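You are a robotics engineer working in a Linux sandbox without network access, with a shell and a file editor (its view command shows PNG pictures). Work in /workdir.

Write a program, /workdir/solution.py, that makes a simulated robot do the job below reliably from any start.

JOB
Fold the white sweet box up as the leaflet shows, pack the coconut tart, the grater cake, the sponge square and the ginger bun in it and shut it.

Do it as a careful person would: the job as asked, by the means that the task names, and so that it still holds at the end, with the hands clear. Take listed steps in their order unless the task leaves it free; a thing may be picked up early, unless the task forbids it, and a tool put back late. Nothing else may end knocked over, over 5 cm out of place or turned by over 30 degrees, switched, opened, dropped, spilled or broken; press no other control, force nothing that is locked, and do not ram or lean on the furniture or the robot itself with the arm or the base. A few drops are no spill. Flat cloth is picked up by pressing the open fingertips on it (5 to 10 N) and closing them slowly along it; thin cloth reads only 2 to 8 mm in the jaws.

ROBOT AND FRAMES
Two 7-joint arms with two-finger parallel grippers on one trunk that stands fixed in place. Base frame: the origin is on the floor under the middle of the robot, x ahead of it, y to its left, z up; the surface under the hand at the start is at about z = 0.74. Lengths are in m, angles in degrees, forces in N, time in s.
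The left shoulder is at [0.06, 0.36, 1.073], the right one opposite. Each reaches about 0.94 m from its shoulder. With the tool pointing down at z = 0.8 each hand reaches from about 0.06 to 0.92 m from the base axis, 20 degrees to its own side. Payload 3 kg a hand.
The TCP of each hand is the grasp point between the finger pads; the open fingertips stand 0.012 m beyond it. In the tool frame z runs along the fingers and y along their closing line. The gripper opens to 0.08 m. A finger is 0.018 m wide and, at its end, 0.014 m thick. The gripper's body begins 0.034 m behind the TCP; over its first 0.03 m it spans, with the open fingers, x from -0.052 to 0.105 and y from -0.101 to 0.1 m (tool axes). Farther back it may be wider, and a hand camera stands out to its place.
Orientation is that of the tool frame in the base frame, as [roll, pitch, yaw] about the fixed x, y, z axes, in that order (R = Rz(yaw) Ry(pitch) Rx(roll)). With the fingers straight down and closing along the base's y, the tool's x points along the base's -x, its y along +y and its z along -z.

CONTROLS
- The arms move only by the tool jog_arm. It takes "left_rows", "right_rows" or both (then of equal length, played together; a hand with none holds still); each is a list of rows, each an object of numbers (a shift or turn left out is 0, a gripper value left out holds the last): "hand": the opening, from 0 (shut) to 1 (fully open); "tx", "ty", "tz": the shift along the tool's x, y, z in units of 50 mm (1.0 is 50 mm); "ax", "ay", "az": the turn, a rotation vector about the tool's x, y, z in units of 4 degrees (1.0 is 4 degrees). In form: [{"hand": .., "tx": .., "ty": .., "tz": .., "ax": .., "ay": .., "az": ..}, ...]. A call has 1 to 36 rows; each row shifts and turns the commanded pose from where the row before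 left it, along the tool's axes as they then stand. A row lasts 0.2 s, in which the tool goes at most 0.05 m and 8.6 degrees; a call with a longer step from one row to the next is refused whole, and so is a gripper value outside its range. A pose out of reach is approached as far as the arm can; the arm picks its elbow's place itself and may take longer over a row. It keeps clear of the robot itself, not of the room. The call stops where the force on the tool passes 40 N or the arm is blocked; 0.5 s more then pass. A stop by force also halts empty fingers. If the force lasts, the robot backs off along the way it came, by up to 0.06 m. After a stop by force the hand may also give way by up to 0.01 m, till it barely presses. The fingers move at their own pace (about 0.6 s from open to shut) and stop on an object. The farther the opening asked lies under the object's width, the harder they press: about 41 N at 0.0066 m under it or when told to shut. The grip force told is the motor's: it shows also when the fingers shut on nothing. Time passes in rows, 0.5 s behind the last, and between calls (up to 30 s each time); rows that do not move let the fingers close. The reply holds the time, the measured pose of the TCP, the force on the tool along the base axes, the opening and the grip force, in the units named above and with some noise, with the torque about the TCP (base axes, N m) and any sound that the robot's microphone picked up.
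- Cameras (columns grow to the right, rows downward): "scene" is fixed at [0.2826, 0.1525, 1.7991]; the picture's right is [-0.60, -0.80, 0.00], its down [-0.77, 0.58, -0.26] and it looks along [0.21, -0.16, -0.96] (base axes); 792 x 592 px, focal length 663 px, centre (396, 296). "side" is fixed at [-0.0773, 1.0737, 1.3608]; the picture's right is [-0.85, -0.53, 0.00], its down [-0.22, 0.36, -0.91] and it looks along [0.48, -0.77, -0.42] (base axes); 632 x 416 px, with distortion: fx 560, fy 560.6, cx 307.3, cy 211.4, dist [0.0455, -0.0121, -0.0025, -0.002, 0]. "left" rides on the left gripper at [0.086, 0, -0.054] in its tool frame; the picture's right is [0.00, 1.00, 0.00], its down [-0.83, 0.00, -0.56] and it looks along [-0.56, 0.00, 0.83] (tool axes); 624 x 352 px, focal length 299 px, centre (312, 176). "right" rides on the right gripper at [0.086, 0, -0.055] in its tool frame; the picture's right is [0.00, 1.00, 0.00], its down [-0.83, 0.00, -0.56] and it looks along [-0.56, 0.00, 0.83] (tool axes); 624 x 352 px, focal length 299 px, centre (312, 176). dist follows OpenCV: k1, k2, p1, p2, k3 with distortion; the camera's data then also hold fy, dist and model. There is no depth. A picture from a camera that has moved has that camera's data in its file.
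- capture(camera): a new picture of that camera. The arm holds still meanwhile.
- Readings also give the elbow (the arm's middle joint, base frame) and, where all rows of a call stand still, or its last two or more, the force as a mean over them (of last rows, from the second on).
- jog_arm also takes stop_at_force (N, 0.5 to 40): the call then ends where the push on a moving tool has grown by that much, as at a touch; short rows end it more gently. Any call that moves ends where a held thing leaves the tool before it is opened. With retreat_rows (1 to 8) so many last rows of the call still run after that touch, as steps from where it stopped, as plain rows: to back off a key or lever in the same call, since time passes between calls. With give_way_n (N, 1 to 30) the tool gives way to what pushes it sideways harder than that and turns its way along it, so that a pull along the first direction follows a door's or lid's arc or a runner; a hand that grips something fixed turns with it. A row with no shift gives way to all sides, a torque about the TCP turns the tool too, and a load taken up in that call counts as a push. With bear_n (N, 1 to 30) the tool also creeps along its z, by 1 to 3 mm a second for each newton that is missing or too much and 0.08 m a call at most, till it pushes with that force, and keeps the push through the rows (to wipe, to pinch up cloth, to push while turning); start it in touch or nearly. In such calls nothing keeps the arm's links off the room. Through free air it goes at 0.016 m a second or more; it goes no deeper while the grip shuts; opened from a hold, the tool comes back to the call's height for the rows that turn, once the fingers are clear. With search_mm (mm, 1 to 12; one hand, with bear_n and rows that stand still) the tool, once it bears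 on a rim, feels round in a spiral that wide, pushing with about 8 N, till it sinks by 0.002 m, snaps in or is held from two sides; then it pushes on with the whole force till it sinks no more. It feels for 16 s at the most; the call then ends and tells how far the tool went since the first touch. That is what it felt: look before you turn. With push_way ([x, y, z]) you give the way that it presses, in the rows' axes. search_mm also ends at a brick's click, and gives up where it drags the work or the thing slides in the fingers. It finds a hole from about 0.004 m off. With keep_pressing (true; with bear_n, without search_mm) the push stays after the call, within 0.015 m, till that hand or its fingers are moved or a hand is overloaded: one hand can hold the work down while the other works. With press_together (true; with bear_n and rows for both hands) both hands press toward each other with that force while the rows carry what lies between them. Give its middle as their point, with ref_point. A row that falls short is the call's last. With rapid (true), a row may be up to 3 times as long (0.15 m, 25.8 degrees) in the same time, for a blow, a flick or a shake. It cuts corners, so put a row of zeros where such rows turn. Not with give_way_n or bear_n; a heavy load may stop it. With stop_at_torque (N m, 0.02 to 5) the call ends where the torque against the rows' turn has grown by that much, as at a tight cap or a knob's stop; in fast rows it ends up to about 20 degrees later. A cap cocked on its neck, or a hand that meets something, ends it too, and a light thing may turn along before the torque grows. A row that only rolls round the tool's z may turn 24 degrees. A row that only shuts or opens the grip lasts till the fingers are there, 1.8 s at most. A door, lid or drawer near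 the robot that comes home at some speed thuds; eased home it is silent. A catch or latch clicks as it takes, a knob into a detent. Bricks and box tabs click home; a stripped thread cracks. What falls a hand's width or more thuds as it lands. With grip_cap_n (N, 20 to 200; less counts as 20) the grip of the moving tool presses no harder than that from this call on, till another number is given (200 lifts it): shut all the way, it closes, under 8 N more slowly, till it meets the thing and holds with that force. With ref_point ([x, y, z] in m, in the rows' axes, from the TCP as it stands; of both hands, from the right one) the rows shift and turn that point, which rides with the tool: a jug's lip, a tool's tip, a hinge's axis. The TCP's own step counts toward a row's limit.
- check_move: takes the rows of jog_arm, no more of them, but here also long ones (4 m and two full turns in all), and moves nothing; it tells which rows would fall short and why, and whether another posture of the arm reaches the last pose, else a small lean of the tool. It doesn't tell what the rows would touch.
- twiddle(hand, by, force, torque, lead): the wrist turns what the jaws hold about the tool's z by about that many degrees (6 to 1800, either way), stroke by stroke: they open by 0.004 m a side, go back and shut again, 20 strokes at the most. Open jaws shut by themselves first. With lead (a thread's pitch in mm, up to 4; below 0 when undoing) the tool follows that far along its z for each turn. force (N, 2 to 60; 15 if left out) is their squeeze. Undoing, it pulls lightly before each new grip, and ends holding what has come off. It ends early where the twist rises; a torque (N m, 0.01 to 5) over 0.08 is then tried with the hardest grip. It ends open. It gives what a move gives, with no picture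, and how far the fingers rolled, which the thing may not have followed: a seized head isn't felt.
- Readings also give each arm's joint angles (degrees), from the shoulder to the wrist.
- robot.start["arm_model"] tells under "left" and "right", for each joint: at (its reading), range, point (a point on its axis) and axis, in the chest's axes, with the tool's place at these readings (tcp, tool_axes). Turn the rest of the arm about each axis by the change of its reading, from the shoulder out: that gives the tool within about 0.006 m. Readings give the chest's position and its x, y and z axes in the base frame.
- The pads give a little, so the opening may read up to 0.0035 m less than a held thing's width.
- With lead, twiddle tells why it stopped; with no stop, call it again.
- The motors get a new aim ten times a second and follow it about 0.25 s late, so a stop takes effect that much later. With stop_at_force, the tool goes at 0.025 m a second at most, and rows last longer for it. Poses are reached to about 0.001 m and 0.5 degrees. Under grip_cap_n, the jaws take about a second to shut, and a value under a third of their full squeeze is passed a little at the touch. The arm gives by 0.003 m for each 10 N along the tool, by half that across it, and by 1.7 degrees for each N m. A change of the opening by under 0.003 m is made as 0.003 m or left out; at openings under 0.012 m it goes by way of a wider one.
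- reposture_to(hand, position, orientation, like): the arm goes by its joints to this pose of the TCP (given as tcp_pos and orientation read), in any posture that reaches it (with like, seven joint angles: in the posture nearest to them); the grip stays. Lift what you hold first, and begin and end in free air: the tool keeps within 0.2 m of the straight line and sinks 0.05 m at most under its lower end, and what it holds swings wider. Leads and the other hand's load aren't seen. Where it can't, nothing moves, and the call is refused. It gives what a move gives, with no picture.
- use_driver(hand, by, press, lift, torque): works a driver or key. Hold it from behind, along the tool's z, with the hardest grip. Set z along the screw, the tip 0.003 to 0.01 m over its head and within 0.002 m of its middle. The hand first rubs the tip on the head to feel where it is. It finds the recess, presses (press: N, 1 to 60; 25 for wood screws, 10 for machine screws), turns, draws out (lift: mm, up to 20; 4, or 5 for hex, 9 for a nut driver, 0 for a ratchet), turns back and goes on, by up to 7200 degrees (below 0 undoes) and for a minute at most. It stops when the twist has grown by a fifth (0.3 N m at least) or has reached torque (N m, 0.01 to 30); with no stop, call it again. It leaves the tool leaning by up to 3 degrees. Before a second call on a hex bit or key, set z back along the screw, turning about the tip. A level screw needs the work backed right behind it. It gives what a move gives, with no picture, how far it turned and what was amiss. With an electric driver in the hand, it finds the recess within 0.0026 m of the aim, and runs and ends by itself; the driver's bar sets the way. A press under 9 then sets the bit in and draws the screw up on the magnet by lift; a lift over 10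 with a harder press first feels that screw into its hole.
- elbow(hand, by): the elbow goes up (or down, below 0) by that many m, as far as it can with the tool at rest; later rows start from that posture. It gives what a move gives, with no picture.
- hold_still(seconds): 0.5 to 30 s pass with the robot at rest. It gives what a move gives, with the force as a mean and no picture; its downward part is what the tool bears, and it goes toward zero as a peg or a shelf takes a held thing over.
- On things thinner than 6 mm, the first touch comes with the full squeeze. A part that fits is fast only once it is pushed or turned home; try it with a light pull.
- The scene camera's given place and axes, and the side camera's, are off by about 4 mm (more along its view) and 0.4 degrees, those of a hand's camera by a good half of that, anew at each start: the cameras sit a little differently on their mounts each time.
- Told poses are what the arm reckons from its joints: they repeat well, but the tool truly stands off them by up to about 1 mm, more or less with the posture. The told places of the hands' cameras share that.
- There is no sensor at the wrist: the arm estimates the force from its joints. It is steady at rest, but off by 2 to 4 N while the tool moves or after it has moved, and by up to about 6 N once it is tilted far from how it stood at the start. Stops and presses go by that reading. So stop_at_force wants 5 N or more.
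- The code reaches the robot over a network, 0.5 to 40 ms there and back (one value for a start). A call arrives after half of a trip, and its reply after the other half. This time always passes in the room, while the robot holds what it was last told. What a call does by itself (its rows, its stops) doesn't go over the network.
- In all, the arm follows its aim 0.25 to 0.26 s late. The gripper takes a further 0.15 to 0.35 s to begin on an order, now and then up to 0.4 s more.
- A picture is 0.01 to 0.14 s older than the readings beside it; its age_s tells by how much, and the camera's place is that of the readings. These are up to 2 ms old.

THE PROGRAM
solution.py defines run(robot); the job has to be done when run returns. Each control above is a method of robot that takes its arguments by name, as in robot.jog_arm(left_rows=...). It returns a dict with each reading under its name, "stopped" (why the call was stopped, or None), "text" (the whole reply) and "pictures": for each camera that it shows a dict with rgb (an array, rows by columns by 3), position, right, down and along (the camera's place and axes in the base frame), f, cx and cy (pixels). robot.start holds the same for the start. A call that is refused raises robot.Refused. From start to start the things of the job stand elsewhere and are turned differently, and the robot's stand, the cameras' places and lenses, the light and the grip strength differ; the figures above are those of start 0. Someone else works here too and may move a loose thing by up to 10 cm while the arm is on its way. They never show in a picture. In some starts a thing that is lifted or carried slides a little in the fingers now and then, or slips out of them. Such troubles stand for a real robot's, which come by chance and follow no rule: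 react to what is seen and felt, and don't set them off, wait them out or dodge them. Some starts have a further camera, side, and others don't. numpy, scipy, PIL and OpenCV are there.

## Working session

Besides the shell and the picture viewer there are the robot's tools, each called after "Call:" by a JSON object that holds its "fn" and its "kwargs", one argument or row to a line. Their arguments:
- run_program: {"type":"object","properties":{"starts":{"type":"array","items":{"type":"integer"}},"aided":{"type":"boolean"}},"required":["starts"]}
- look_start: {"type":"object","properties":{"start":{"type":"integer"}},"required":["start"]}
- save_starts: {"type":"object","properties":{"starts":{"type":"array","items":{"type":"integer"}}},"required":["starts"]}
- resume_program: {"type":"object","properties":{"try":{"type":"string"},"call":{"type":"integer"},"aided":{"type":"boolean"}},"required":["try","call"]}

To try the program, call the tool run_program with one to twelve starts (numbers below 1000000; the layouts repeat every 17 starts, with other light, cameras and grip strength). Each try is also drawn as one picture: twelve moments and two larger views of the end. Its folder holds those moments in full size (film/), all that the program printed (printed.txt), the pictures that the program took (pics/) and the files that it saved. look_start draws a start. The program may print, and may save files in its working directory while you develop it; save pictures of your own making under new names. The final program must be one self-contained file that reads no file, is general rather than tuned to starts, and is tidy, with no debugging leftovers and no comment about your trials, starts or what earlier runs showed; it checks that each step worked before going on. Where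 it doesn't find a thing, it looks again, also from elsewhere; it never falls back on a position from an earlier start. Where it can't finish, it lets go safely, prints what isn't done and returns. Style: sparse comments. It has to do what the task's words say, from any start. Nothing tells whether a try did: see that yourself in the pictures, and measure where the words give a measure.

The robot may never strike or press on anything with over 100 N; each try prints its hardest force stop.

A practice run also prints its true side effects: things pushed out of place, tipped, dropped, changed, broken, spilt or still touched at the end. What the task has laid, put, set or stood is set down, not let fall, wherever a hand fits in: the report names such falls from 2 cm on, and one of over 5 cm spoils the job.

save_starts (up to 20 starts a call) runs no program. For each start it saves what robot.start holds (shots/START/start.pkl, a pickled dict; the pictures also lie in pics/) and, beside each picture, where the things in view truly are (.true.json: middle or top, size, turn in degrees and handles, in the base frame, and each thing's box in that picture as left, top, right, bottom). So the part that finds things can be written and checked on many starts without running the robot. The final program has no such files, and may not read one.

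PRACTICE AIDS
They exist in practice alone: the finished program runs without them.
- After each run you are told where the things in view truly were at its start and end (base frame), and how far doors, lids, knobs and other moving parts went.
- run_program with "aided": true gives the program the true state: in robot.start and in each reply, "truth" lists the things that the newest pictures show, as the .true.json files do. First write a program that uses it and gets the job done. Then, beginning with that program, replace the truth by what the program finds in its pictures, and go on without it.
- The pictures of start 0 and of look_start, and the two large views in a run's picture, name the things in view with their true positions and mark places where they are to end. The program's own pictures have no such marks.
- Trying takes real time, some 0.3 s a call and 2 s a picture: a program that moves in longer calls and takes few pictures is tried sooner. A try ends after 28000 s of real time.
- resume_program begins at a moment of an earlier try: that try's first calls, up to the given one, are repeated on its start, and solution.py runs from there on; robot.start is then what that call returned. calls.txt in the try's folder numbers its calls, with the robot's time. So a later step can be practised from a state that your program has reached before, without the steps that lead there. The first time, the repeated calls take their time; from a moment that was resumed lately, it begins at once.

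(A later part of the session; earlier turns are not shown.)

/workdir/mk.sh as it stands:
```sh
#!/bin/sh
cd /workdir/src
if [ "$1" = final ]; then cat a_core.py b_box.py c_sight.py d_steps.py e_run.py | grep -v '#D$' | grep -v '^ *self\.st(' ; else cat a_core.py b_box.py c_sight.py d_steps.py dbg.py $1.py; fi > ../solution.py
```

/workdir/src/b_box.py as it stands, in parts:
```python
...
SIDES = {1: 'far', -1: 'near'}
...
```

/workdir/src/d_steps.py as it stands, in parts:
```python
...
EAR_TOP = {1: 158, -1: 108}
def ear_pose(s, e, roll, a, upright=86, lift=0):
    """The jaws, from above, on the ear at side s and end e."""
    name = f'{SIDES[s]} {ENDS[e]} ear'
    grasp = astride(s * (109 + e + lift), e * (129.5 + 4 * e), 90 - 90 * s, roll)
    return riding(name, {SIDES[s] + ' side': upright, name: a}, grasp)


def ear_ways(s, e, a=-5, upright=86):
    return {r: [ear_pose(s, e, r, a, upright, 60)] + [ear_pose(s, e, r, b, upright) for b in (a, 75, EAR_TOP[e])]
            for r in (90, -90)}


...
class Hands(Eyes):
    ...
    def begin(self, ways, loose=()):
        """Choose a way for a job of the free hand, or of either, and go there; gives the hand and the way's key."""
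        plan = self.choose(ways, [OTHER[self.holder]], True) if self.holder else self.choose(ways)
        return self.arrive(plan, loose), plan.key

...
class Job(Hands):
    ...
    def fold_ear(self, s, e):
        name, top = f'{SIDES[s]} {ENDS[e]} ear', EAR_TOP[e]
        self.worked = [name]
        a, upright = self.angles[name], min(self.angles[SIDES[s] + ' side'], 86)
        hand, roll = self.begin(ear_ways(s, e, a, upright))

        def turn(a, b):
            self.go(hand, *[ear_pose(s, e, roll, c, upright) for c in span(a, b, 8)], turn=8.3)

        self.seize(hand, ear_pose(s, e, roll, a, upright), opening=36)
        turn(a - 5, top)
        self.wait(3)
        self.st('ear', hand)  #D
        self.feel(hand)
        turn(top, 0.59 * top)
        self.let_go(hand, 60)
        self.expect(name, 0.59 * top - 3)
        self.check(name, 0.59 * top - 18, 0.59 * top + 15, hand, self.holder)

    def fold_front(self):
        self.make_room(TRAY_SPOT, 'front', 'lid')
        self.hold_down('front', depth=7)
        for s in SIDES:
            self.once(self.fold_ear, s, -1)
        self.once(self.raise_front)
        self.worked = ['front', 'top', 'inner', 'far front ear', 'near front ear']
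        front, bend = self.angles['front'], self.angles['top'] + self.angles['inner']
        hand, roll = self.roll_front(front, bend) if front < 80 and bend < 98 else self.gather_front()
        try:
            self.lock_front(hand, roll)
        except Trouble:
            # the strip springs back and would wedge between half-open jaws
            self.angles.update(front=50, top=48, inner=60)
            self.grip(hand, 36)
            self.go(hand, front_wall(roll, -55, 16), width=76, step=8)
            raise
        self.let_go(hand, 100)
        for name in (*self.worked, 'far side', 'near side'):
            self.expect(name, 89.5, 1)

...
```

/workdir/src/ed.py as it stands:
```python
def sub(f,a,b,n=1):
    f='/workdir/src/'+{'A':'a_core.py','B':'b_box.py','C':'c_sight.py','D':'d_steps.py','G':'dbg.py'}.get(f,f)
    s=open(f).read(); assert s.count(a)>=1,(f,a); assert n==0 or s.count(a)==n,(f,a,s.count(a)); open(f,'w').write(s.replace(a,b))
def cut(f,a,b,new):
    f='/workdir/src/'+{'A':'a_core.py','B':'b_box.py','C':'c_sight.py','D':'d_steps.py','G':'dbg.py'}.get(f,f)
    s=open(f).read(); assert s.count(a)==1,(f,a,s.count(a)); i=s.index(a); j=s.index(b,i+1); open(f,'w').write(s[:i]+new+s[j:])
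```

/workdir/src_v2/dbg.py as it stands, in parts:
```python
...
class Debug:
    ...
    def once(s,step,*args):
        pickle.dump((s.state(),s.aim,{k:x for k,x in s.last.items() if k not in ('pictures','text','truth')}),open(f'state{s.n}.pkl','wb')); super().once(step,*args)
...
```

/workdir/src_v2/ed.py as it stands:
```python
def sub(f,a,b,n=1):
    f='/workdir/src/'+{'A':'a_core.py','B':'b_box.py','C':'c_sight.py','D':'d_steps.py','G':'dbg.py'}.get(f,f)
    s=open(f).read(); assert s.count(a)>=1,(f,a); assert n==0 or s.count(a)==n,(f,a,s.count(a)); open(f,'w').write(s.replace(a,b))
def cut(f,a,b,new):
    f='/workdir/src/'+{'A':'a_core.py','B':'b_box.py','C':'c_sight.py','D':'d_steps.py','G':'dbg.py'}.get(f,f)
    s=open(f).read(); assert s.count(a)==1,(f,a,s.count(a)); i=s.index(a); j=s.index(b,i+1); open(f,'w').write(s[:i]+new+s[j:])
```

```bash
cd /workdir; cat src/b_box.py src/c_sight.py src/e_run.py
```

```text
# ---------------------------------------------------------------- the blank

def both(half):
    """An outline that is the same on either side of the v axis."""
    return half + [(-u, v) for u, v in half[::-1]]


WING = [(77, 142), (85, 144.5), (92, 149.5), (100, 157.5), (110, 172.5), (117.3, 187.5), (117.3, 276), (77, 291.5)]
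TAB = [(28, -188), (29, -190.7), (59, -190.7), (60, -188)]
# name: (parent, a point of its crease, the way it runs from there, outline on the flat blank)
PANELS = {'base': (None, None, None, both([(81.5, -86.5), (81.5, 86.5)])),
          'front': ('base', (0, -86.5), -90, both([(82, -135.5), (82, -86.5)])),
          'top': ('front', (0, -135.5), -90, both([(78, -141.5), (78, -135.5)])),
          'inner': ('top', (0, -141.5), -90, both(TAB + [(75, -188), (78, -141.5)])),
          'back': ('base', (0, 86.5), 90, both([(81, 86.5), (81, 135.5)])),
          'lid': ('back', (0, 135.5), 90, both([(77, 135.5), (77, 298)])),
          'flap': ('lid', (0, 298), 90, both([(72, 298), (60, 338)]))}
SIDES = {1: 'far', -1: 'near'}
ENDS = {1: 'back', -1: 'front'}
PANELS.update({
    f'{side} {part}': (parent, (s * point[0], point[1]), way, [(s * u, v) for u, v in outline])
    for s, side in SIDES.items() for part, parent, point, way, outline in (
        ('side', 'base', (81.5, 0), 90 - 90 * s, [(81.5, -83), (130, -83), (130, 84), (81.5, 84)]),
        ('back ear', side + ' side', (0, 84), 90, [(84, 84), (128, 84), (128, 120), (118, 140), (84, 140)]),
        ('front ear', side + ' side', (0, -83), -90, [(84, -142), (118, -142), (128, -122), (128, -83), (84, -83)]),
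        ('wing', 'lid', (77, 0), 90 - 90 * s, WING))})
CREASES = list(PANELS)[1:]
LEAST = V(*[-25 if 'ear' in name.split() else 0 for name in CREASES])
WINGS = ('far wing', 'near wing')
LID = ('back', 'lid', 'flap', *WINGS)
SLABS = {name: np.array([(u, v, z) for z in (0, 3) for u, v in panel[3]], float) for name, panel in PANELS.items()}


def folded(name, angles):
    """The transform that takes a panel from its place on the flat blank to its place at these crease angles."""
    parent, point, way, _ = PANELS[name]
    if parent is None:
        return np.eye(4)
    return folded(parent, angles) @ hinge(V(*point, 1.5), spin((sind(way), -cosd(way), 0), angles.get(name, 0)))


def hinge(point, R):
    T = np.zeros(R.shape[:-2] + (4, 4))
    T[..., :3, :3], T[..., :3, 3], T[..., 3, 3] = R, point - R @ point, 1
    return T


def riding(name, angles, pose):
    """Where a pose that is given on the flat blank ends up when it rides on a panel."""
    T = folded(name, angles)
    return T[:3, 3] + T[:3, :3] @ pose[0], T[:3, :3] @ pose[1]


def spot_on(name, angles, u, v, z):
    return riding(name, angles, (V(u, v, z), np.eye(3)))[0]


def corners(angles):
    """The corners of each panel in the work frame."""
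    return {name: SLABS[name] @ T[:3, :3].T + T[:3, 3] for name in PANELS for T in [folded(name, angles)]}


def rim_points():
    """Points along the edges of both faces of each panel, with what tells the edge's outward side."""
    rows = []
    for k, (name, panel) in enumerate(PANELS.items()):
        outline = np.array(panel[3], float)
        for a, b in zip(outline, np.roll(outline, -1, 0)):
            n = int(np.linalg.norm(b - a) / 7)
            for t in (np.arange(n) + 0.5) / max(n, 1):
                p = a + (b - a) * t
                rows += [(k, [(*p, z, 1), (*(p + (b - a) / n / 4), z, 1), (*p, 3 - z, 1), (*outline.mean(0), 1.5, 1)])
                         for z in (0, 3)]
    return np.array([k for k, _ in rows]), np.array([points for _, points in rows])


RIM_PANEL, RIM = rim_points()


def astride(u, v, way, roll):
    """On the flat blank: the jaws on the card's faces with their tips at (u, v), reaching in from `way`."""
    return at((u, v, 1.5), (0, 0, 12), tool(way, 90, roll))


# ---------------------------------------------------------------- seeing

# log(red / green) and log(green / blue), less those of the table as the same camera sees it
HUES = {'table': (0, 0), 'card': (-0.59, -0.08), 'wood': (-0.36, 0.24), 'brown': (-0.16, 0.33),
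        'pink': (0.11, -0.37), 'yellow': (-0.34, 0.73), 'dull brown': (-0.21, 0.17)}
LENS = V(86, 0, -54)
SLOPE = 26.8
HALO = 0.95


def grid(*axes):
    return np.stack(np.meshgrid(*axes, indexing='ij'), -1).reshape(-1, len(axes)).astype(float)


def prism(outline, low, high):
    return np.array([(*p, z) for p in outline for z in (low, high)], float)


def disc(r):
    return [(r * cosd(a), r * sind(a)) for a in range(0, 360, 15)]


def oblong(a, b):
    return grid((-a / 2, a / 2), (-b / 2, b / 2))


# name: (the part of it that has its colours, these, openings to try on it, its place in the box)
BROWN = ('brown', 'dull brown')
SWEETS = {'coconut tart': (prism(disc(20.5), 19, 19), BROWN, (55, 48.6, 45.5), (34, 36)),
          'grater cake': (prism(oblong(43, 43), 17, 20), ['pink'], (50, 43.8, 40), (-34, 36)),
          'sponge square': (prism(oblong(45.5, 45.5), 0, 19), ['yellow'], (51, 44.9, 41.8), (34, -32)),
          'ginger bun': (np.vstack([prism(disc(25.5), 0, 12), prism(disc(21), 20, 20)]), BROWN, (55, 48.6, 45.5), (-34, -32))}


class View:
    """A picture whose pixels are sorted by hue.

    fix holds the camera's shift and turn and its arm's joint offsets, casts the table's hue in its pictures so far."""

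    def __init__(self, camera, picture, fix, screws, casts):
        self.camera, self.fix, self.screws = camera, fix, screws
        self.eye = 1000 * V(*picture['position'])
        self.axes = np.array([picture[k] for k in ('right', 'down', 'along')], float).T
        self.f, self.centre = picture['f'], V(picture['cx'], picture['cy']) - 0.5
        rgb = cv2.GaussianBlur(np.float32(picture['rgb']), (0, 0), 0.8) + 3
        hue = np.log(rgb[..., :2] / rgb[..., 1:])
        red = (hue[..., 0] > 0.48) & (np.abs(hue[..., 1] - 0.12) < 0.15)
        if red.mean() > 0.02:
            casts.append(np.median(hue[red], 0))
        cast = np.median(casts, 0)
        self.kind = np.argmin([((hue - np.float32(cast + h)) ** 2).sum(-1) for h in HUES.values()], 0)
        self.tint = np.float32(rgb[..., 0] - rgb[..., 1] * np.exp(cast[0] + HUES['card'][0]))
        self.clear, self.over = rgb[..., 0] > 30, None

    def project(self, P, fix=None):
        """Pixels and depths of points."""
        fix = self.fix if fix is None else fix
        twist = fix[..., 6:] @ self.screws
        d = (P - np.cross(twist[..., :3], P) - twist[..., 3:] - self.eye) @ self.axes - fix[..., :3]
        d = d - np.cross(np.radians(fix[..., 3:6]), d)
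        depth = np.maximum(d[..., 2], 10)
        return np.clip(self.centre + self.f * d[..., :2] / depth[..., None], -9e3, 9e3), depth

    def cover(self, solids):
        """The pixels that some convex solids cover."""
        mask = np.zeros(self.kind.shape, np.uint8)
        for P in solids:
            pixels, depth = self.project(P)
            if depth.min() <= 10:
                pixels, depth = self.project((P + (P[:, None] - P) * np.linspace(0, 1, 12)[:, None, None, None]).reshape(-1, 3))
            if depth.max() > 10:
                cv2.fillConvexPoly(mask, cv2.convexHull(np.int32(16 * pixels[depth > 10])), 1, shift=4)
        return mask > 0

    def hide(self, centres, radii):
        """Blank out what some balls cover."""
        rows, columns = self.kind.shape
        pixels = grid(np.arange(1.5, rows, 4), np.arange(1.5, columns, 4))[:, ::-1]
        rays = np.c_[pixels - self.centre, np.full(len(pixels), self.f)] @ self.axes.T
        rays /= np.linalg.norm(rays, axis=1, keepdims=True)
        d = centres - self.eye
        hit = (rays @ d.T > np.sqrt(np.maximum((d * d).sum(1) - radii ** 2, 0))).any(1)
        self.clear &= cv2.resize(np.uint8(hit).reshape(len(np.arange(1.5, rows, 4)), -1), (columns, rows)) == 0

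    def votes(self, *kinds):
        """1 where one of these kinds shows, -1 where another does, 0 where nothing can be seen."""
        return np.float32(np.where(np.isin(self.kind, [list(HUES).index(k) for k in kinds]), 1, -1) * self.clear)

    def areas(self, scale):
        """Each pixel's area: above 0 for card over the table, below 0 for bare table away from the card's cut edges."""
        card, table = self.votes('card') > 0, cv2.erode(np.uint8(self.votes('table') > 0), np.ones((5, 5)))
        bare = table * (cv2.distanceTransform(np.uint8(~card), cv2.DIST_L2, 3) > 3 * scale)
        return (np.float32(self.over & card) - bare) / scale ** 2

    @staticmethod
    def read(image, pixels, smooth=False):
        flat = np.float32(pixels).reshape(-1, pixels.shape[-2], 2)
        values = cv2.remap(np.float32(image), flat, None, cv2.INTER_LINEAR if smooth else cv2.INTER_NEAREST)
        return values.reshape(pixels.shape[:-1])

    def outline(self, points, solids):
        """The rim points on the silhouette: their pixels, outward normals, pixels to the mm and noise in mm.

        Where the card's brown cut face shows, the edge is seen in the middle of that."""
        pixels, depth = self.project(points)
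        p, ahead, mate, middle = pixels.transpose(1, 0, 2)
        scale = self.f / depth[:, 0]
        run = np.linalg.norm(ahead - p, axis=1)
        normal = (ahead - p)[:, ::-1] * (1, -1) / (run[:, None] + 1e-9)
        normal *= np.sign(((p - middle) * normal).sum(1))[:, None]
        probe = p[:, None] + normal[:, None] * V(-3, 2, 3.5, 5)[:, None]
        thick = ((p - mate) * normal).sum(1)
        keep = ((thick >= 0) & (run > 0.5 * scale) & (depth[:, 0] > 40)
                & self.read(self.clear, probe).all(1) & ~self.read(self.cover(solids), probe[:, 1:]).any(1))
        out = np.cross(points[:, 1] - points[:, 0], points[:, 2] - points[:, 0])
        cut = thick * (((points[:, 0] - points[:, 3]) * out).sum(1) * ((self.eye - points[:, 0]) * out).sum(1) > 0)
        p = p - normal * np.minimum(cut / 2, 1.6)[:, None]
        noise = np.hypot(0.7, np.maximum(0.5, 0.35 * cut) / scale)
        return np.flatnonzero(keep), p[keep], normal[keep], scale[keep], noise[keep]

    def belied(self, p, normal, scale):
        """Where the table shows inside a supposed edge, or card on the table outside it."""
        probe = p[:, None] + normal[:, None] * (np.outer(scale, (-4, 3)) + (-1, 2))[..., None]
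        return ((self.read(self.kind, probe) == [list(HUES).index(k) for k in ('table', 'card')])
                * self.read(self.over, probe)).any(1)

    def edges(self, p, normal, reach):
        """How far along each normal the card gives way to a coloured ground; nan where it doesn't."""
        steps = np.arange(-26, 26.1, 0.5)
        line = p[:, None] + normal[:, None] * steps[:, None]
        tint = self.read(self.tint, line, True)
        rise, inner, at_ = tint[:, 6:] - tint[:, :-6], tint[:, :-6], steps[3:-3]
        clear = self.read(self.clear, line)
        good = (np.abs(at_) <= reach[:, None] + 1) & (inner < rise) & (clear[:, 6:] * clear[:, :-6] > 0)
        k = np.argmax(rise * good * (1 - 0.3 * np.abs(at_) / reach[:, None]), 1).clip(4, len(at_) - 5)
        near = k[:, None] + np.arange(-4, 5)
        top = np.take_along_axis(rise, near, 1)
        weight = np.maximum(top - 0.7 * top.max(1, keepdims=True), 0) + 1e-9
        found = (top[:, 4] > 12) & good[np.arange(len(k)), k]
        return np.where(found, (at_[near] * weight).sum(1) / weight.sum(1) - HALO, np.nan)


def ballot(views, *kinds):
    return [view.votes(*kinds) for view in views]


class Eyes(Arms):
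    """Keeps track of the box, of its crease angles and of what stands round it."""

    def __init__(self, robot):
        super().__init__(robot)
        self.angles = dict.fromkeys(CREASES, 0.0)
        self.doubt = dict.fromkeys(CREASES, 0.3)
        self.top, self.sweets, self.laden, self.holder = None, {}, None, None
        self.casts = {camera: [V(0.63, 0.11)] for camera in CAMERAS}
        self.trust = block_diag(*map(self.first_trust, CAMERAS))

    def first_trust(self, camera):
        """The inverse covariance of a camera's fix: an arm's joints may be off, but its tool is not, much."""
        mount = (4 if camera == 'scene' else 2.5) * V(1, 1, 1.5, 0.1, 0.1, 0.1)
        trust = np.diag(np.r_[mount, np.full(7, 0.25)] ** -2)
        if camera in HANDS:
            w, v = np.split(screws(camera, self.joints(camera)), 2, 1)
            shift = (np.cross(w, self.aim[camera][0]) + v) / 0.8
            trust[6:, 6:] += shift @ shift.T
        return trust

    def view(self, camera):
        view = View(camera, self.call('capture', camera=camera)['pictures'][camera], self.fix[camera],
                    screws(camera, self.joints(camera)) if camera in HANDS else np.zeros((7, 6)), self.casts[camera])
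        for hand in HANDS:
            if hand != camera:
                view.hide(balls(hand, self.joints(hand))[:-8], BALL_R[:-8] + 8)
            p, R = self.true(hand, self.measured(hand))
            finger = np.vstack([grid((-11, 11), (-2, 16), [14]), grid((-15, 15), (-2, 32), [-30])])
            parts = [(finger + (0, self.width(hand) / 2, 0)) * (1, s, 1) for s in (1, -1)]
            parts += [prism(disc(34), -2, 24)] * (hand == self.laden)
            view.clear &= ~view.cover([p + P @ R.T for P in parts])
        return view

    def views(self, *cameras):
        return self.blind([self.view(camera) for camera in cameras])

    def blind(self, views):
        """Mark the table in the pictures and blank out the leaflet: it and the floor look like the card."""
        x, low, high = self.top
        for view in views:
            view.over = view.cover([grid((x + 8, 1100), (low + 10, high - 10), [self.table])])
            if 'leaflet' in self.things:
                centre, axes, half = self.things['leaflet']
                view.clear &= ~view.cover([centre + (grid(*[(-1, 1)] * 3) * (half + (0, 12, 6))) @ axes.T])
        return views

    def solids(self, angles):
        return [self.origin + P @ self.axes.T for P in corners(angles).values()]

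    def search(self, views, votes, inside, outside, *ranges):
        """Where, within ranges of x, y and yaw, a pattern of points fits the pictures best, and how well."""
        points = np.vstack([inside, outside])
        weight = np.r_[np.full(len(inside), 0.5 / len(inside)), np.full(len(outside), -0.5 / len(outside))]
        axes = [np.arange(low, high + 1, step) for (low, high), step in zip(ranges, (15, 15, 7))]
        for steps in [(4, 4, 2)] * 6 + [(1, 1, 0.5), None]:
            places = grid(axes[0], axes[1], [self.table])[:, None]
            scores = np.array([sum(view.read(vote, view.project(places + points @ Rz(yaw).T)[0]) @ weight
                                   for view, vote in zip(views, votes)) for yaw in axes[2]])
            i, j = np.nonzero(scores > scores.max() - 1e-6)
            best = np.c_[places[j, 0, :2], axes[2][i]]
            best = best[np.argmin(np.linalg.norm(best - best.mean(0), axis=1))]
            axes = steps and [b + step * np.arange(-3, 4) for b, step in zip(best, steps)]
        return best, scores.max()

    def search_box(self, views, *ranges):
        parts = corners(self.angles).values()
        inside = np.vstack([P.mean(0) + (P[:len(P) // 2] - P.mean(0)) * k for P in parts for k in (0.35, 0.75)])
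        plan = np.zeros((400, 400), np.uint8)
        for P in parts:
            cv2.fillConvexPoly(plan, cv2.convexHull(np.int32(P[:, :2] / 2 + 200)), 1)
        ring = cv2.findContours(cv2.dilate(plan, np.ones((13, 13))), cv2.RETR_EXTERNAL, cv2.CHAIN_APPROX_NONE)[0][0]
        ring = 2.0 * (ring[::10, 0] - 200)
        self.spot = self.search(views, ballot(views, 'card'), inside, np.c_[ring, np.zeros(len(ring))], *ranges)[0]

    def scan(self, views, name):
        """Set a crease to the angle at which the box covers most card and least table."""
        middle = self.origin + self.axes @ corners(self.angles)[name].mean(0)
        votes = [view.areas(view.f / np.linalg.norm(middle - view.eye)) for view in views]
        usual = self.angles[name]
        self.angles[name] = max([usual, *range(0, 113, 7)], key=lambda a: -8 * abs(a - usual) + sum(
            vote[view.cover(solids)].sum() for solids in [self.solids({**self.angles, name: a})]
            for view, vote in zip(views, votes)))

    def rim(self, states):
        """The rim points in the base frame for each row of x, y, yaw and crease angles."""
        angles = dict(zip(CREASES, states[:, 3:].T))
        T = hinge(np.zeros(3), Rz(states[:, 2]))
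        T[:, :2, 3], T[:, 2, 3] = states[:, :2], self.table
        return np.stack([T @ folded(name, angles) for name in PANELS], 1)[..., :3, :]

    def fit(self, views, loose=(), slack=20.0):
        """Fit the box's silhouette to the edges in the pictures; gives the share of it that was found."""
        n = 3 + len(CREASES)
        state = prior = np.r_[self.spot, list(self.angles.values()), np.ravel(list(self.fix.values()))]
        sigma = np.r_[slack, slack, 0.4 * slack, [15 if c in loose else self.doubt[c] for c in CREASES]]
        root = block_diag(np.diag(1 / sigma), cholesky(self.trust))
        for reach in (10, 7, 5, 3, 2, 2):
            states = state + np.vstack([0 * state, 0.01 * np.eye(len(state))])
            self.adjust(state[n:])
            T = self.rim(states[:, :n])
            points = np.einsum('nij,nkj->nki', T[0, RIM_PANEL], RIM)
            solids = [P @ M[:, :3].T + M[:, 3] for P, M in zip(SLABS.values(), T[0])]
            A, b, hits, faults = [root], [root @ (prior - state)], 0, 0
            for view in views:
                index, p, normal, scale, noise = view.outline(points, solids)
                if not len(index):
                    continue
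                miss = view.edges(p, normal, np.clip(reach * scale, 2, 22)) / scale
                hit = np.abs(miss) < 2.5 * noise
                hits, faults = hits + hit.sum(), faults + (view.belied(p, normal, scale) & ~hit).sum()
                k = n + 13 * CAMERAS.index(view.camera)
                moves = view.project(np.einsum('snij,nj->sni', T[:, RIM_PANEL[index]], RIM[index, 0]),
                                     states[:, None, k:k + 13])[0]
                J = ((moves[1:] - moves[0]) * normal).sum(-1).T / 0.01 / scale[:, None]
                weight = np.nan_to_num(1 / (2 * noise) / np.hypot(1, miss / np.maximum(0.4 * reach, noise)))
                A.append(J * weight[:, None])
                b.append(np.nan_to_num(miss) * weight)
            A = np.vstack(A)
            spread = np.linalg.inv(A.T @ A)
            state = state + spread @ A.T @ np.concatenate(b)
        self.spot, self.angles = state[:3], dict(zip(CREASES, np.maximum(state[3:n], LEAST)))
        self.spread = dict(zip(('x', 'y', 'yaw', *CREASES), np.sqrt(np.diag(spread))))
        self.lesson = state[n:], np.linalg.inv(spread[n:, n:])
        self.adjust(prior[n:])
        return hits / (hits + faults + 5)

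    def adjust(self, fixes):
        for camera, fix in zip(CAMERAS, fixes.reshape(3, -1)):
            self.fix[camera][:] = fix

    def learn(self, weight):
        """Take over, with some weight, what the last fit tells of the cameras and the arms."""
        (fixes, trust), old = self.lesson, np.ravel(list(self.fix.values()))
        self.trust += weight * (trust - self.trust)
        self.adjust(old + np.linalg.solve(self.trust, weight * trust @ (fixes - old)))

    def look(self, *cameras, loose=(), views=None):
        """Measure the box, and anew the loose creases; gives how far it is from where it was thought to be."""
        views = views or self.views(*cameras)
        spot, angles = self.spot.copy(), dict(self.angles)
        for attempt in range(3):
            slack = 1.2 if self.holder and not attempt else 20
            if attempt:
                self.spot, self.angles = spot.copy(), dict(angles)
            if attempt == 2:
                self.search_box(views, *[(x - d, x + d) for x, d in zip(spot, (135, 135, 49))])
            for name in loose if attempt else ():
                self.scan(views, name)
            share = self.fit(views, loose, slack)
            if not attempt and share > 0.7 and loose:
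                for name in loose:
                    self.scan(views, name)
                share = self.fit(views, loose, slack)
            if share > 0.7:
                self.doubt = {c: min(8 if c in loose else d, 1 + self.spread[c]) for c, d in self.doubt.items()}
                self.learn(0.3 * (share > 0.85))
                self.note_box()
                return np.linalg.norm((self.spot - spot) * (1, 1, 2))
        self.spot, self.angles = spot, angles
        raise Trouble('the box does not look as it should')

    def expect(self, name, angle, doubt=3.0):
        self.angles[name], self.doubt[name] = angle, doubt
        self.note_box()

    def note_box(self):
        parts = corners(self.angles)
        for name, names in (('lid', LID), ('tray', set(PANELS) - set(LID))):
            P = np.vstack([parts[k] for k in names])
            low, high = P.min(0), P.max(0) + (0, 0, 15)
            self.things[name] = self.origin + self.axes @ (low + high) / 2, self.axes, (high - low) / 2

    def find_leaflet(self, views):
        up = V(sind(SLOPE), 0, cosd(SLOPE))
        inside = grid([0], np.linspace(-195, 195, 14), [0])[:, None] + np.outer((12, 35, 90, 150), up)
        ends = grid([0], (-226, 226), [0])[:, None] + np.outer(np.linspace(0, 150, 10), up)
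        outside = np.vstack([grid([-12], np.linspace(-200, 200, 30), [0]), ends.reshape(-1, 3)])
        (x, y, yaw), score = self.search(views, ballot(views, 'card'), inside.reshape(-1, 3), outside,
                                         (self.top[0] + 250, 1050), (-250, 600), (-35, 35))
        if score > 0.4:
            axes = Rz(yaw) @ Ry(SLOPE)
            self.things['leaflet'] = V(x, y, self.table) + axes @ (20, 0, 150), axes, V(20, 210, 150)
        return score > 0.4

    def find_board(self, views):
        inside = grid((-38, 0, 38), np.linspace(-154, 154, 14), [12])
        outside = np.vstack([grid((-60, 60), np.linspace(-150, 150, 14), [3]), grid((-30, 0, 30), (-195, -175, 175, 195), [3])])
        (x, y, yaw), score = self.search(views, ballot(views, 'wood', 'pink', 'yellow', *BROWN), inside, outside,
                                         (self.top[0] + 40, 900), (-500, 250), (0, 180))
        if score > 0.4:
            self.things['board'] = V(x, y, self.table + 6), Rz(yaw), V(47.5, 162.5, 6)
        return score > 0.4

    def find_top(self, views):
        """Note the table's near edge and its two ends."""
        def floor(P):
            return np.any([view.read(view.votes('wood'), view.project(P)[0]) > 0 for view in views], 0)

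        def votes(x, y):
            P = grid(x, y, [self.table]).reshape(len(x), len(y), 3)
            seen = np.any([view.read(view.votes('table'), view.project(P)[0]) > 0 for view in views], 0)
            return np.where(floor(P), -1, seen)

        x, y = np.arange(150, 650, 4), np.arange(0, 1100, 10)
        edge = x[np.argmin(np.cumsum(votes(x, y[:50] - 100).sum(1)))] + 2.0
        ends = [s * y[np.argmax(np.cumsum(votes(edge + np.arange(30, 300, 15), s * y).sum(0)))] for s in (-1, 1)]
        self.top = edge, *ends

    def in_box(self, point):
        u, v, _ = np.abs(self.axes.T @ (V(*point[:2], self.table) - self.origin))
        return u < 66 and v < 66

    def ground(self, x, y):
        """The height of what a sweet stands on there."""
        on_board = 'board' in self.things and block_gap(V(x, y, self.table + 6), [self.things['board']]) < 0
        return self.table + (3 if self.in_box((x, y)) else 12 if on_board else 0)

    def find_sweet(self, views, name, around=None):
        """Look for a sweet all over the table, or round a point; notes where it stands and how it is turned."""
        ranges = [(c - 30, c + 30) for c in around[:2]] if around is not None else [(self.top[0], 950), (-600, 600)]
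        shape, colours = SWEETS[name][:2]
        inside, outside = prism(disc(13)[::3] + disc(6)[::6], 26, 26)[::2], prism(disc(40)[::2], 26, 26)[::2]
        votes = ballot(views, *colours)

        def masks(spot, size=1.0):
            solid = V(*spot[:2], self.ground(*spot[:2])) + shape * (size, size, 1) @ Rz(spot[2]).T
            return [view.cover([solid]) for view in views]

        def tally(spot, size):
            covered = np.concatenate([vote[mask] for vote, mask in zip(votes, masks(spot, size))])
            return V((covered > 0).sum(), (covered < 0).sum())

        def lead(spot):
            return tally(spot, 1.0) @ (1, -1)

        for _ in range(3):
            spot, score = self.search(views, votes, inside, outside, *ranges, (0, 0))
            if score < 0.55:
                break
            for step in (4, 2, 1, 0.5):
                spot = max((V(*spot[:2], spot[2] + a) for a in np.arange(-4, 5) * 2.5 * step), key=lead)
                for _ in range(4):
                    spot = max((spot + step * V(*d, 0) for d in ((0, 0), (1, 0), (-1, 0), (0, 1), (0, -1))), key=lead)
            own, wide = tally(spot, 1.0), tally(spot, 1.3)
            fill, spill = own[0] / (own.sum() + 1), (wide - own)[0] / ((wide - own).sum() + 1)
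            log('  find', name, spot, round(score, 2), round(fill, 2), round(spill, 2))  #D
            if colours is not BROWN or fill > 0.78 and spill < 0.35:
                point, turn = V(*spot[:2], self.ground(*spot[:2])), spot[2] * (colours is not BROWN)
                self.sweets[name], self.things[name] = (point, turn), (point + (0, 0, 10), Rz(turn), V(23, 23, 10))
                return True
            votes = [np.where(mask, -1, vote) for vote, mask in zip(votes, masks(spot, 1.5))]
        return False


def run(robot):
    Job(robot).work()
```

```bash
cd /workdir; PYTHONPATH=src python - <<'E'
from ed import *
sub('D','''def ear_ways(s, e, a=-5, upright=86):
    return {r: [ear_pose(s, e, r, a, upright, 60)] + [ear_pose(s, e, r, b, upright) for b in (a, 75, EAR_TOP[e])]
            for r in (90, -90)}''','''def ear_ways(s, e, a=-5, side_angle=86):
    """The hand leans with a side that has sagged, or else stands it up."""
    return {(r, up): [ear_pose(s, e, r, a, up, 60)] + [ear_pose(s, e, r, b, up) for b in (a, 75, EAR_TOP[e])]
            for up in (min(side_angle, 86), 86) for r in (90, -90)}''',1)
sub('D','''        a, upright = self.angles[name], min(self.angles[SIDES[s] + ' side'], 86)
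        hand, roll = self.begin(ear_ways(s, e, a, upright))
''','''        a = self.angles[name]
        hand, (roll, upright) = self.begin(ear_ways(s, e, a, self.angles[SIDES[s] + ' side']))
''',1)
sub('D','''        self.once(self.raise_front)
''','''        if self.angles['front'] < 25:
            self.once(self.raise_front)
''',1)
E
cat res.sh; cat src/t_all.py; ls runs/147_start56 | head -60; cat src/dbg.py
```

```text
#!/bin/sh
# res.sh rundir n [tries]: build a test program that goes on from state<n>.pkl
cd /workdir; ./mk.sh t_all
python - "$@" <<'PY'
import sys,base64
d,n=sys.argv[1:3]; t=sys.argv[3] if len(sys.argv)>3 else 1
open('/workdir/solution.py','a').write(f"\nTRIES={t}\nRESUME=({n},{base64.b64encode(open(f'{d}/state{n}.pkl','rb').read())!r})\n")
PY
class Halt(Exception): pass
def halt(*a,**k): raise Halt
TRIES=1
RESUME=None
def run(robot):
    b=Bot(robot); b.note(robot.start)
    if RESUME:
        import base64
        n,blob=RESUME; st,aim,*_=pickle.loads(base64.b64decode(blob)); b.n=n
        for k,v in st.items(): setattr(b,k,v)
        if b.holder:
            h=b.holder; p,R=b.aim[h]; b.aim[h]=aim[h]
        prep(b)
    if TRIES==1: b.withdraw=lambda: None
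    with suppress(Halt): b.work()
    log('END t=%.0f pics %d'%(b.last['t'],b.pics))
def prep(b): pass
calls.txt
film
film.png
log.txt
look103.pkl
look108.pkl
look127.pkl
look132.pkl
look146.pkl
look152.pkl
look158.pkl
look180.pkl
look183.pkl
look189.pkl
look208.pkl
look216.pkl
look233.pkl
look238.pkl
look252.pkl
look256.pkl
look263.pkl
look287.pkl
look290.pkl
look296.pkl
look311.pkl
look314.pkl
look328.pkl
look331.pkl
look352.pkl
look355.pkl
look361.pkl
look373.pkl
look376.pkl
look388.pkl
look395.pkl
look405.pkl
look409.pkl
look41.pkl
look422.pkl
look425.pkl
look440.pkl
look443.pkl
look458.pkl
look461.pkl
look47.pkl
look476.pkl
look479.pkl
look83.pkl
look88.pkl
pics
printed.txt
solution.py
state0.pkl
state103.pkl
state127.pkl
state146.pkl
state180.pkl
state233.pkl
state252.pkl
state259.pkl

import pickle,time,copy
np.set_printoptions(suppress=True, precision=1, linewidth=200)
LOG=open('log.txt','w')
def log(*a): print(*a,file=LOG,flush=True)
SHORT={'right side':'RS','left side':'LS','right back ear':'RB','left back ear':'LB','right front ear':'RF','left front ear':'LF','front wall':'FW','wall top':'WT','inner wall':'IW','back wall':'BW','lid':'LID','lid flap':'FL','right lid wing':'RW','left lid wing':'LW'}
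MINE={'far side':'RS','near side':'LS','far back ear':'RB','near back ear':'LB','far front ear':'RF','near front ear':'LF','front':'FW','top':'WT','inner':'IW','back':'BW','lid':'LID','flap':'FL','far wing':'RW','near wing':'LW'}
KEEP=('casts','spot','angles','doubt','fix','trust','things','top','sweets','table','done','packed','holder','clicks','grasp','worked')
CHEAT=False; PEEK=()
class Debug:
    truth={}; seen=set(); n=0; pics=0
    def note(s,rep):
        if rep.get('truth'):
            s.seen=set()
            for t in rep['truth']: s.truth[t['name']]=t; s.seen.add(t['name'])
    def call(s,name,**kw):
        try: rep=super().call(name,**kw)
        except Trouble as t: s.n+=1; log(s.n,'REFUSED',t); raise
        s.n+=1; s.note(rep)
        extra=[l for l in rep['text'].split('\n') if l.strip() and not l.startswith(('t:','left_','right_','chest','stopped','left joints','right joints','picture','stops so far'))]
        if name=='capture': extra=[]; s.rep=rep; s.pics+=1
        if extra or rep['stopped']: log(s.n,name,'TEXT',extra,'STOP',rep['stopped'])
        if name=='reposture_to':
            d=np.abs(s.joints(kw['hand'])-kw['like']).max()
            if d>8: log(s.n,'repost',kw['hand'],s.joints(kw['hand']),V(*kw['like']))
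        return rep
    def state(s): return copy.deepcopy({k:getattr(s,k) for k in KEEP if hasattr(s,k)})
    def view(s,camera):
        v=super().view(camera); v.n=s.n
        pic=dict(s.rep['pictures'][camera]); pic['rgb']=cv2.imencode('.png',pic['rgb'])[1]
        pickle.dump(({k:x for k,x in s.last.items() if k not in ('pictures','text','truth')},camera,pic),open(f'v{s.n}.pkl','wb'))
        return v
    def true_angles(s): return {m:s.truth[k]['now'] for m,c in MINE.items() for k in ['white sweet box '+{v:k for k,v in SHORT.items()}[c]] if k in s.seen}
    def true_frame(s):
        B=s.truth['white sweet box']; x,y=np.array(B['centre'][:2])*1000; yaw=B['yaw']; ys=[]
        for a,b_,off in (('left side','right side',0),('front wall','back wall',-90)):
            a,b_='white sweet box '+a,'white sweet box '+b_
            if a in s.seen and b_ in s.seen:
                d=np.array(s.truth[b_]['pivot'])-s.truth[a]['pivot']; ys.append(np.degrees(np.arctan2(d[1],d[0]))+off)
        return V(x,y,np.mean([yaw]+[q for q in ys if abs(q-yaw)<1]))
    def fit(s,views,*a,**k):
        s.used=views; s.share=super().fit(views,*a,**k); return s.share
    def errs(s,loose=()):
        T=s.true_angles()
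        e='' if 'white sweet box' not in s.seen else s.spot-s.true_frame()
        return f"sh{s.share:.2f} {s.spot.round()} err{e} "+' '.join(f"{MINE[c]}={a:.0f}"+(f"({T[c]:.0f})" if c in T else '')+(f"~{s.spread[c]:.1f}" if c in loose else '') for c,a in s.angles.items() if c in loose or abs(a-T.get(c,a))>4)
    def look(s,*hands,loose=(),views=None):
        st=s.state(); t=time.process_time(); views=views or s.views(*hands)
        pickle.dump((st,[v.n for v in views],loose,s.true_angles(),s.true_frame() if 'white sweet box' in s.seen else None),open(f'look{s.n}.pkl','wb'))
        try: d=super().look(*hands,loose=loose,views=views)
        except Trouble:
            log(s.n,'LOOK FAILED',s.errs(loose)); d=0
            if not CHEAT: raise
        log(s.n,'look',''.join(v.camera[0] for v in views),'d%.0f'%d,s.errs(loose),'%.1fs'%(time.process_time()-t))
        if CHEAT:
            for k,a in s.true_angles().items():
                if abs(a-s.angles[k])>9: log('  CHEAT',k); s.angles[k]=a
            if 'white sweet box' in s.seen and np.abs((s.spot-s.true_frame())*(1,1,2)).max()>4: log('  CHEAT spot'); s.spot=s.true_frame(); d=0
        return d
    def st(s,tag,*hs):
        if tag in PEEK: s.cap('scene')
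        B=s.truth.get('white sweet box')
        bx='' if B is None else f"box{s.axes.T@(np.array(B['centre'])*1000-s.origin)} {B['yaw']-s.spot[2]:.0f} t{B['tilt']}"
        log(s.n,tag,*[f"{h[0]}{s.local(s.true(h,s.measured(h)))[0].round()} e{s.lag(h)} w{s.width(h):.1f}/{s.last[h+'_grip_force']:.0f}" for h in hs],' '.join(f"{SHORT[k[16:]]}{'' if k in s.seen else '?'}={t['now']:.{int(abs(t['now'])<4)}f}" for k,t in s.truth.items() if 'now' in t and abs(t['now'])>.3),bx)
    def hold_down(s,*a,**k):
        if not s.holder: super().hold_down(*a,**k)
    def cap(s,c): return s.call('capture',camera=c)['pictures'][c]
    def start(s,plan,busy=False):
        log(s.n,'plan',plan.hand[0],plan.key,'room %.0f'%plan.room)
        return super().start(plan,busy)
    def sweet_error(s,name):
        p,y=s.sweets[name]; T=s.truth.get(name)
        return (name,s.local((p,np.eye(3)))[0])+((p[:2]-1000*V(*T['centre'][:2]),round((y-T['yaw']+45)%90-45),T['centre'][2],T.get('tilt')) if name in s.seen else ())
    def once(s,step,*args):
        pickle.dump((s.state(),s.aim,{k:x for k,x in s.last.items() if k not in ('pictures','text','truth')}),open(f'state{s.n}.pkl','wb')); super().once(step,*args)
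    def make_room(s,*a):
        if s.holder: return
        t=time.process_time(); super().make_room(*a); log(s.n,'make_room',a[1],'%.1fs'%(time.process_time()-t))
class Bot(Debug,Job): pass
```

```bash
cd /workdir; ls runs/147_start56/state4* runs/147_start57/state5*; ./res.sh runs/147_start56 412 4; python -c "import solution"
```

```text
runs/147_start56/state412.pkl
runs/147_start56/state422.pkl
runs/147_start56/state428.pkl
runs/147_start56/state440.pkl
runs/147_start56/state446.pkl
runs/147_start56/state458.pkl
runs/147_start56/state464.pkl
runs/147_start56/state476.pkl
runs/147_start56/state482.pkl
runs/147_start57/state518.pkl
runs/147_start57/state540.pkl
runs/147_start57/state562.pkl
runs/147_start57/state568.pkl
```

Call:
{"fn": "resume_program", "kwargs": {
  "try": "147_start56",
  "call": 412,
  "aided": true
}}

```text
start 56: the program ran to its end; ended at 1212 s after 443 calls; force stops 0; side effects: none; picture: runs/148_start56/film.png
truly, at the start (base frame, m): white sweet box middle [0.615, 0.233, 0.741], turned -31.0 degrees; coconut tart middle [0.789, -0.263, 0.762], turned 23.0 degrees; white sweet box inside top [0.616, 0.235, 0.743], turned -31.0 degrees; grater cake middle [0.757, -0.187, 0.762], turned 27.0 degrees; sponge square middle [0.725, -0.112, 0.762], turned 18.0 degrees; ginger bun middle [0.693, -0.036, 0.762], turned 23.0 degrees; white sweet box left side middle [0.524, 0.288, 0.741], turned to 0.0 degrees (shut 90.0, open 0.0); white sweet box left back ear middle [0.581, 0.383, 0.741], turned to 0.0 degrees (shut 90.0, open 0.0); white sweet box left front ear middle [0.466, 0.191, 0.741], turned to -0.0 degrees (shut 90.0, open 0.0); white sweet box back wall middle [0.672, 0.329, 0.741], turned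 to -0.0 degrees (shut 90.0, open 0.0); white sweet box front wall middle [0.558, 0.138, 0.741], turned to -0.0 degrees (shut 90.0, open 0.0); white sweet box wall top middle [0.544, 0.114, 0.741], turned to -0.0 degrees (shut 90.0, open 0.0); white sweet box right side middle [0.706, 0.179, 0.741], turned to 0.0 degrees (shut 90.0, open 0.0); white sweet box inner wall middle [0.53, 0.09, 0.741], turned to 0.0 degrees (shut 90.0, open 0.0); white sweet box right back ear middle [0.763, 0.274, 0.741], turned to 0.0 degrees (shut 90.0, open 0.0); white sweet box right front ear middle [0.648, 0.082, 0.741], turned to -0.0 degrees (shut 90.0, open 0.0)
truly, at the end (base frame, m): white sweet box middle [0.563, 0.12, 0.741], turned 20.0 degrees; coconut tart middle [0.582, 0.166, 0.753], turned 88.0 degrees; white sweet box inside top [0.562, 0.121, 0.743], turned 20.0 degrees; grater cake middle [0.517, 0.143, 0.753], turned 155.0 degrees; sponge square middle [0.606, 0.1, 0.753], turned 65.0 degrees; ginger bun middle [0.541, 0.079, 0.753], turned 88.0 degrees
truly, parts that move: white sweet box left side turns from 90 (shut) to 0 (open) degrees: 0 at the start, -0.1 to 151 on the way, 89.3 at the end; white sweet box left back ear turns from 90 (shut) to 0 (open) degrees: 0 at the start, -38.1 to 154.8 on the way, 90 at the end; white sweet box left front ear turns from 90 (shut) to 0 (open) degrees: -0 at the start, -37.7 to 107.9 on the way, 89.6 at the end; white sweet box back wall turns from 90 (shut) to 0 (open) degrees: -0 at the start, -1.5 to 90.5 on the way, 90.5 at the end; white sweet box front wall turns from 90 (shut) to 0 (open) degrees: -0 at the start, -1.6 to 91.4 on the way, 89.5 at the end; white sweet box wall top turns from 90 (shut) to 0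 (open) degrees: -0 at the start, -0.1 to 97.6 on the way, 82.1 at the end; white sweet box right side turns from 90 (shut) to 0 (open) degrees: 0 at the start, 0 to 150.4 on the way, 88.9 at the end; white sweet box inner wall turns from 90 (shut) to 0 (open) degrees: 0 at the start, 0 to 102.9 on the way, 97 at the end
While rolling the front wall over: the box does not look as it should
Done.
```

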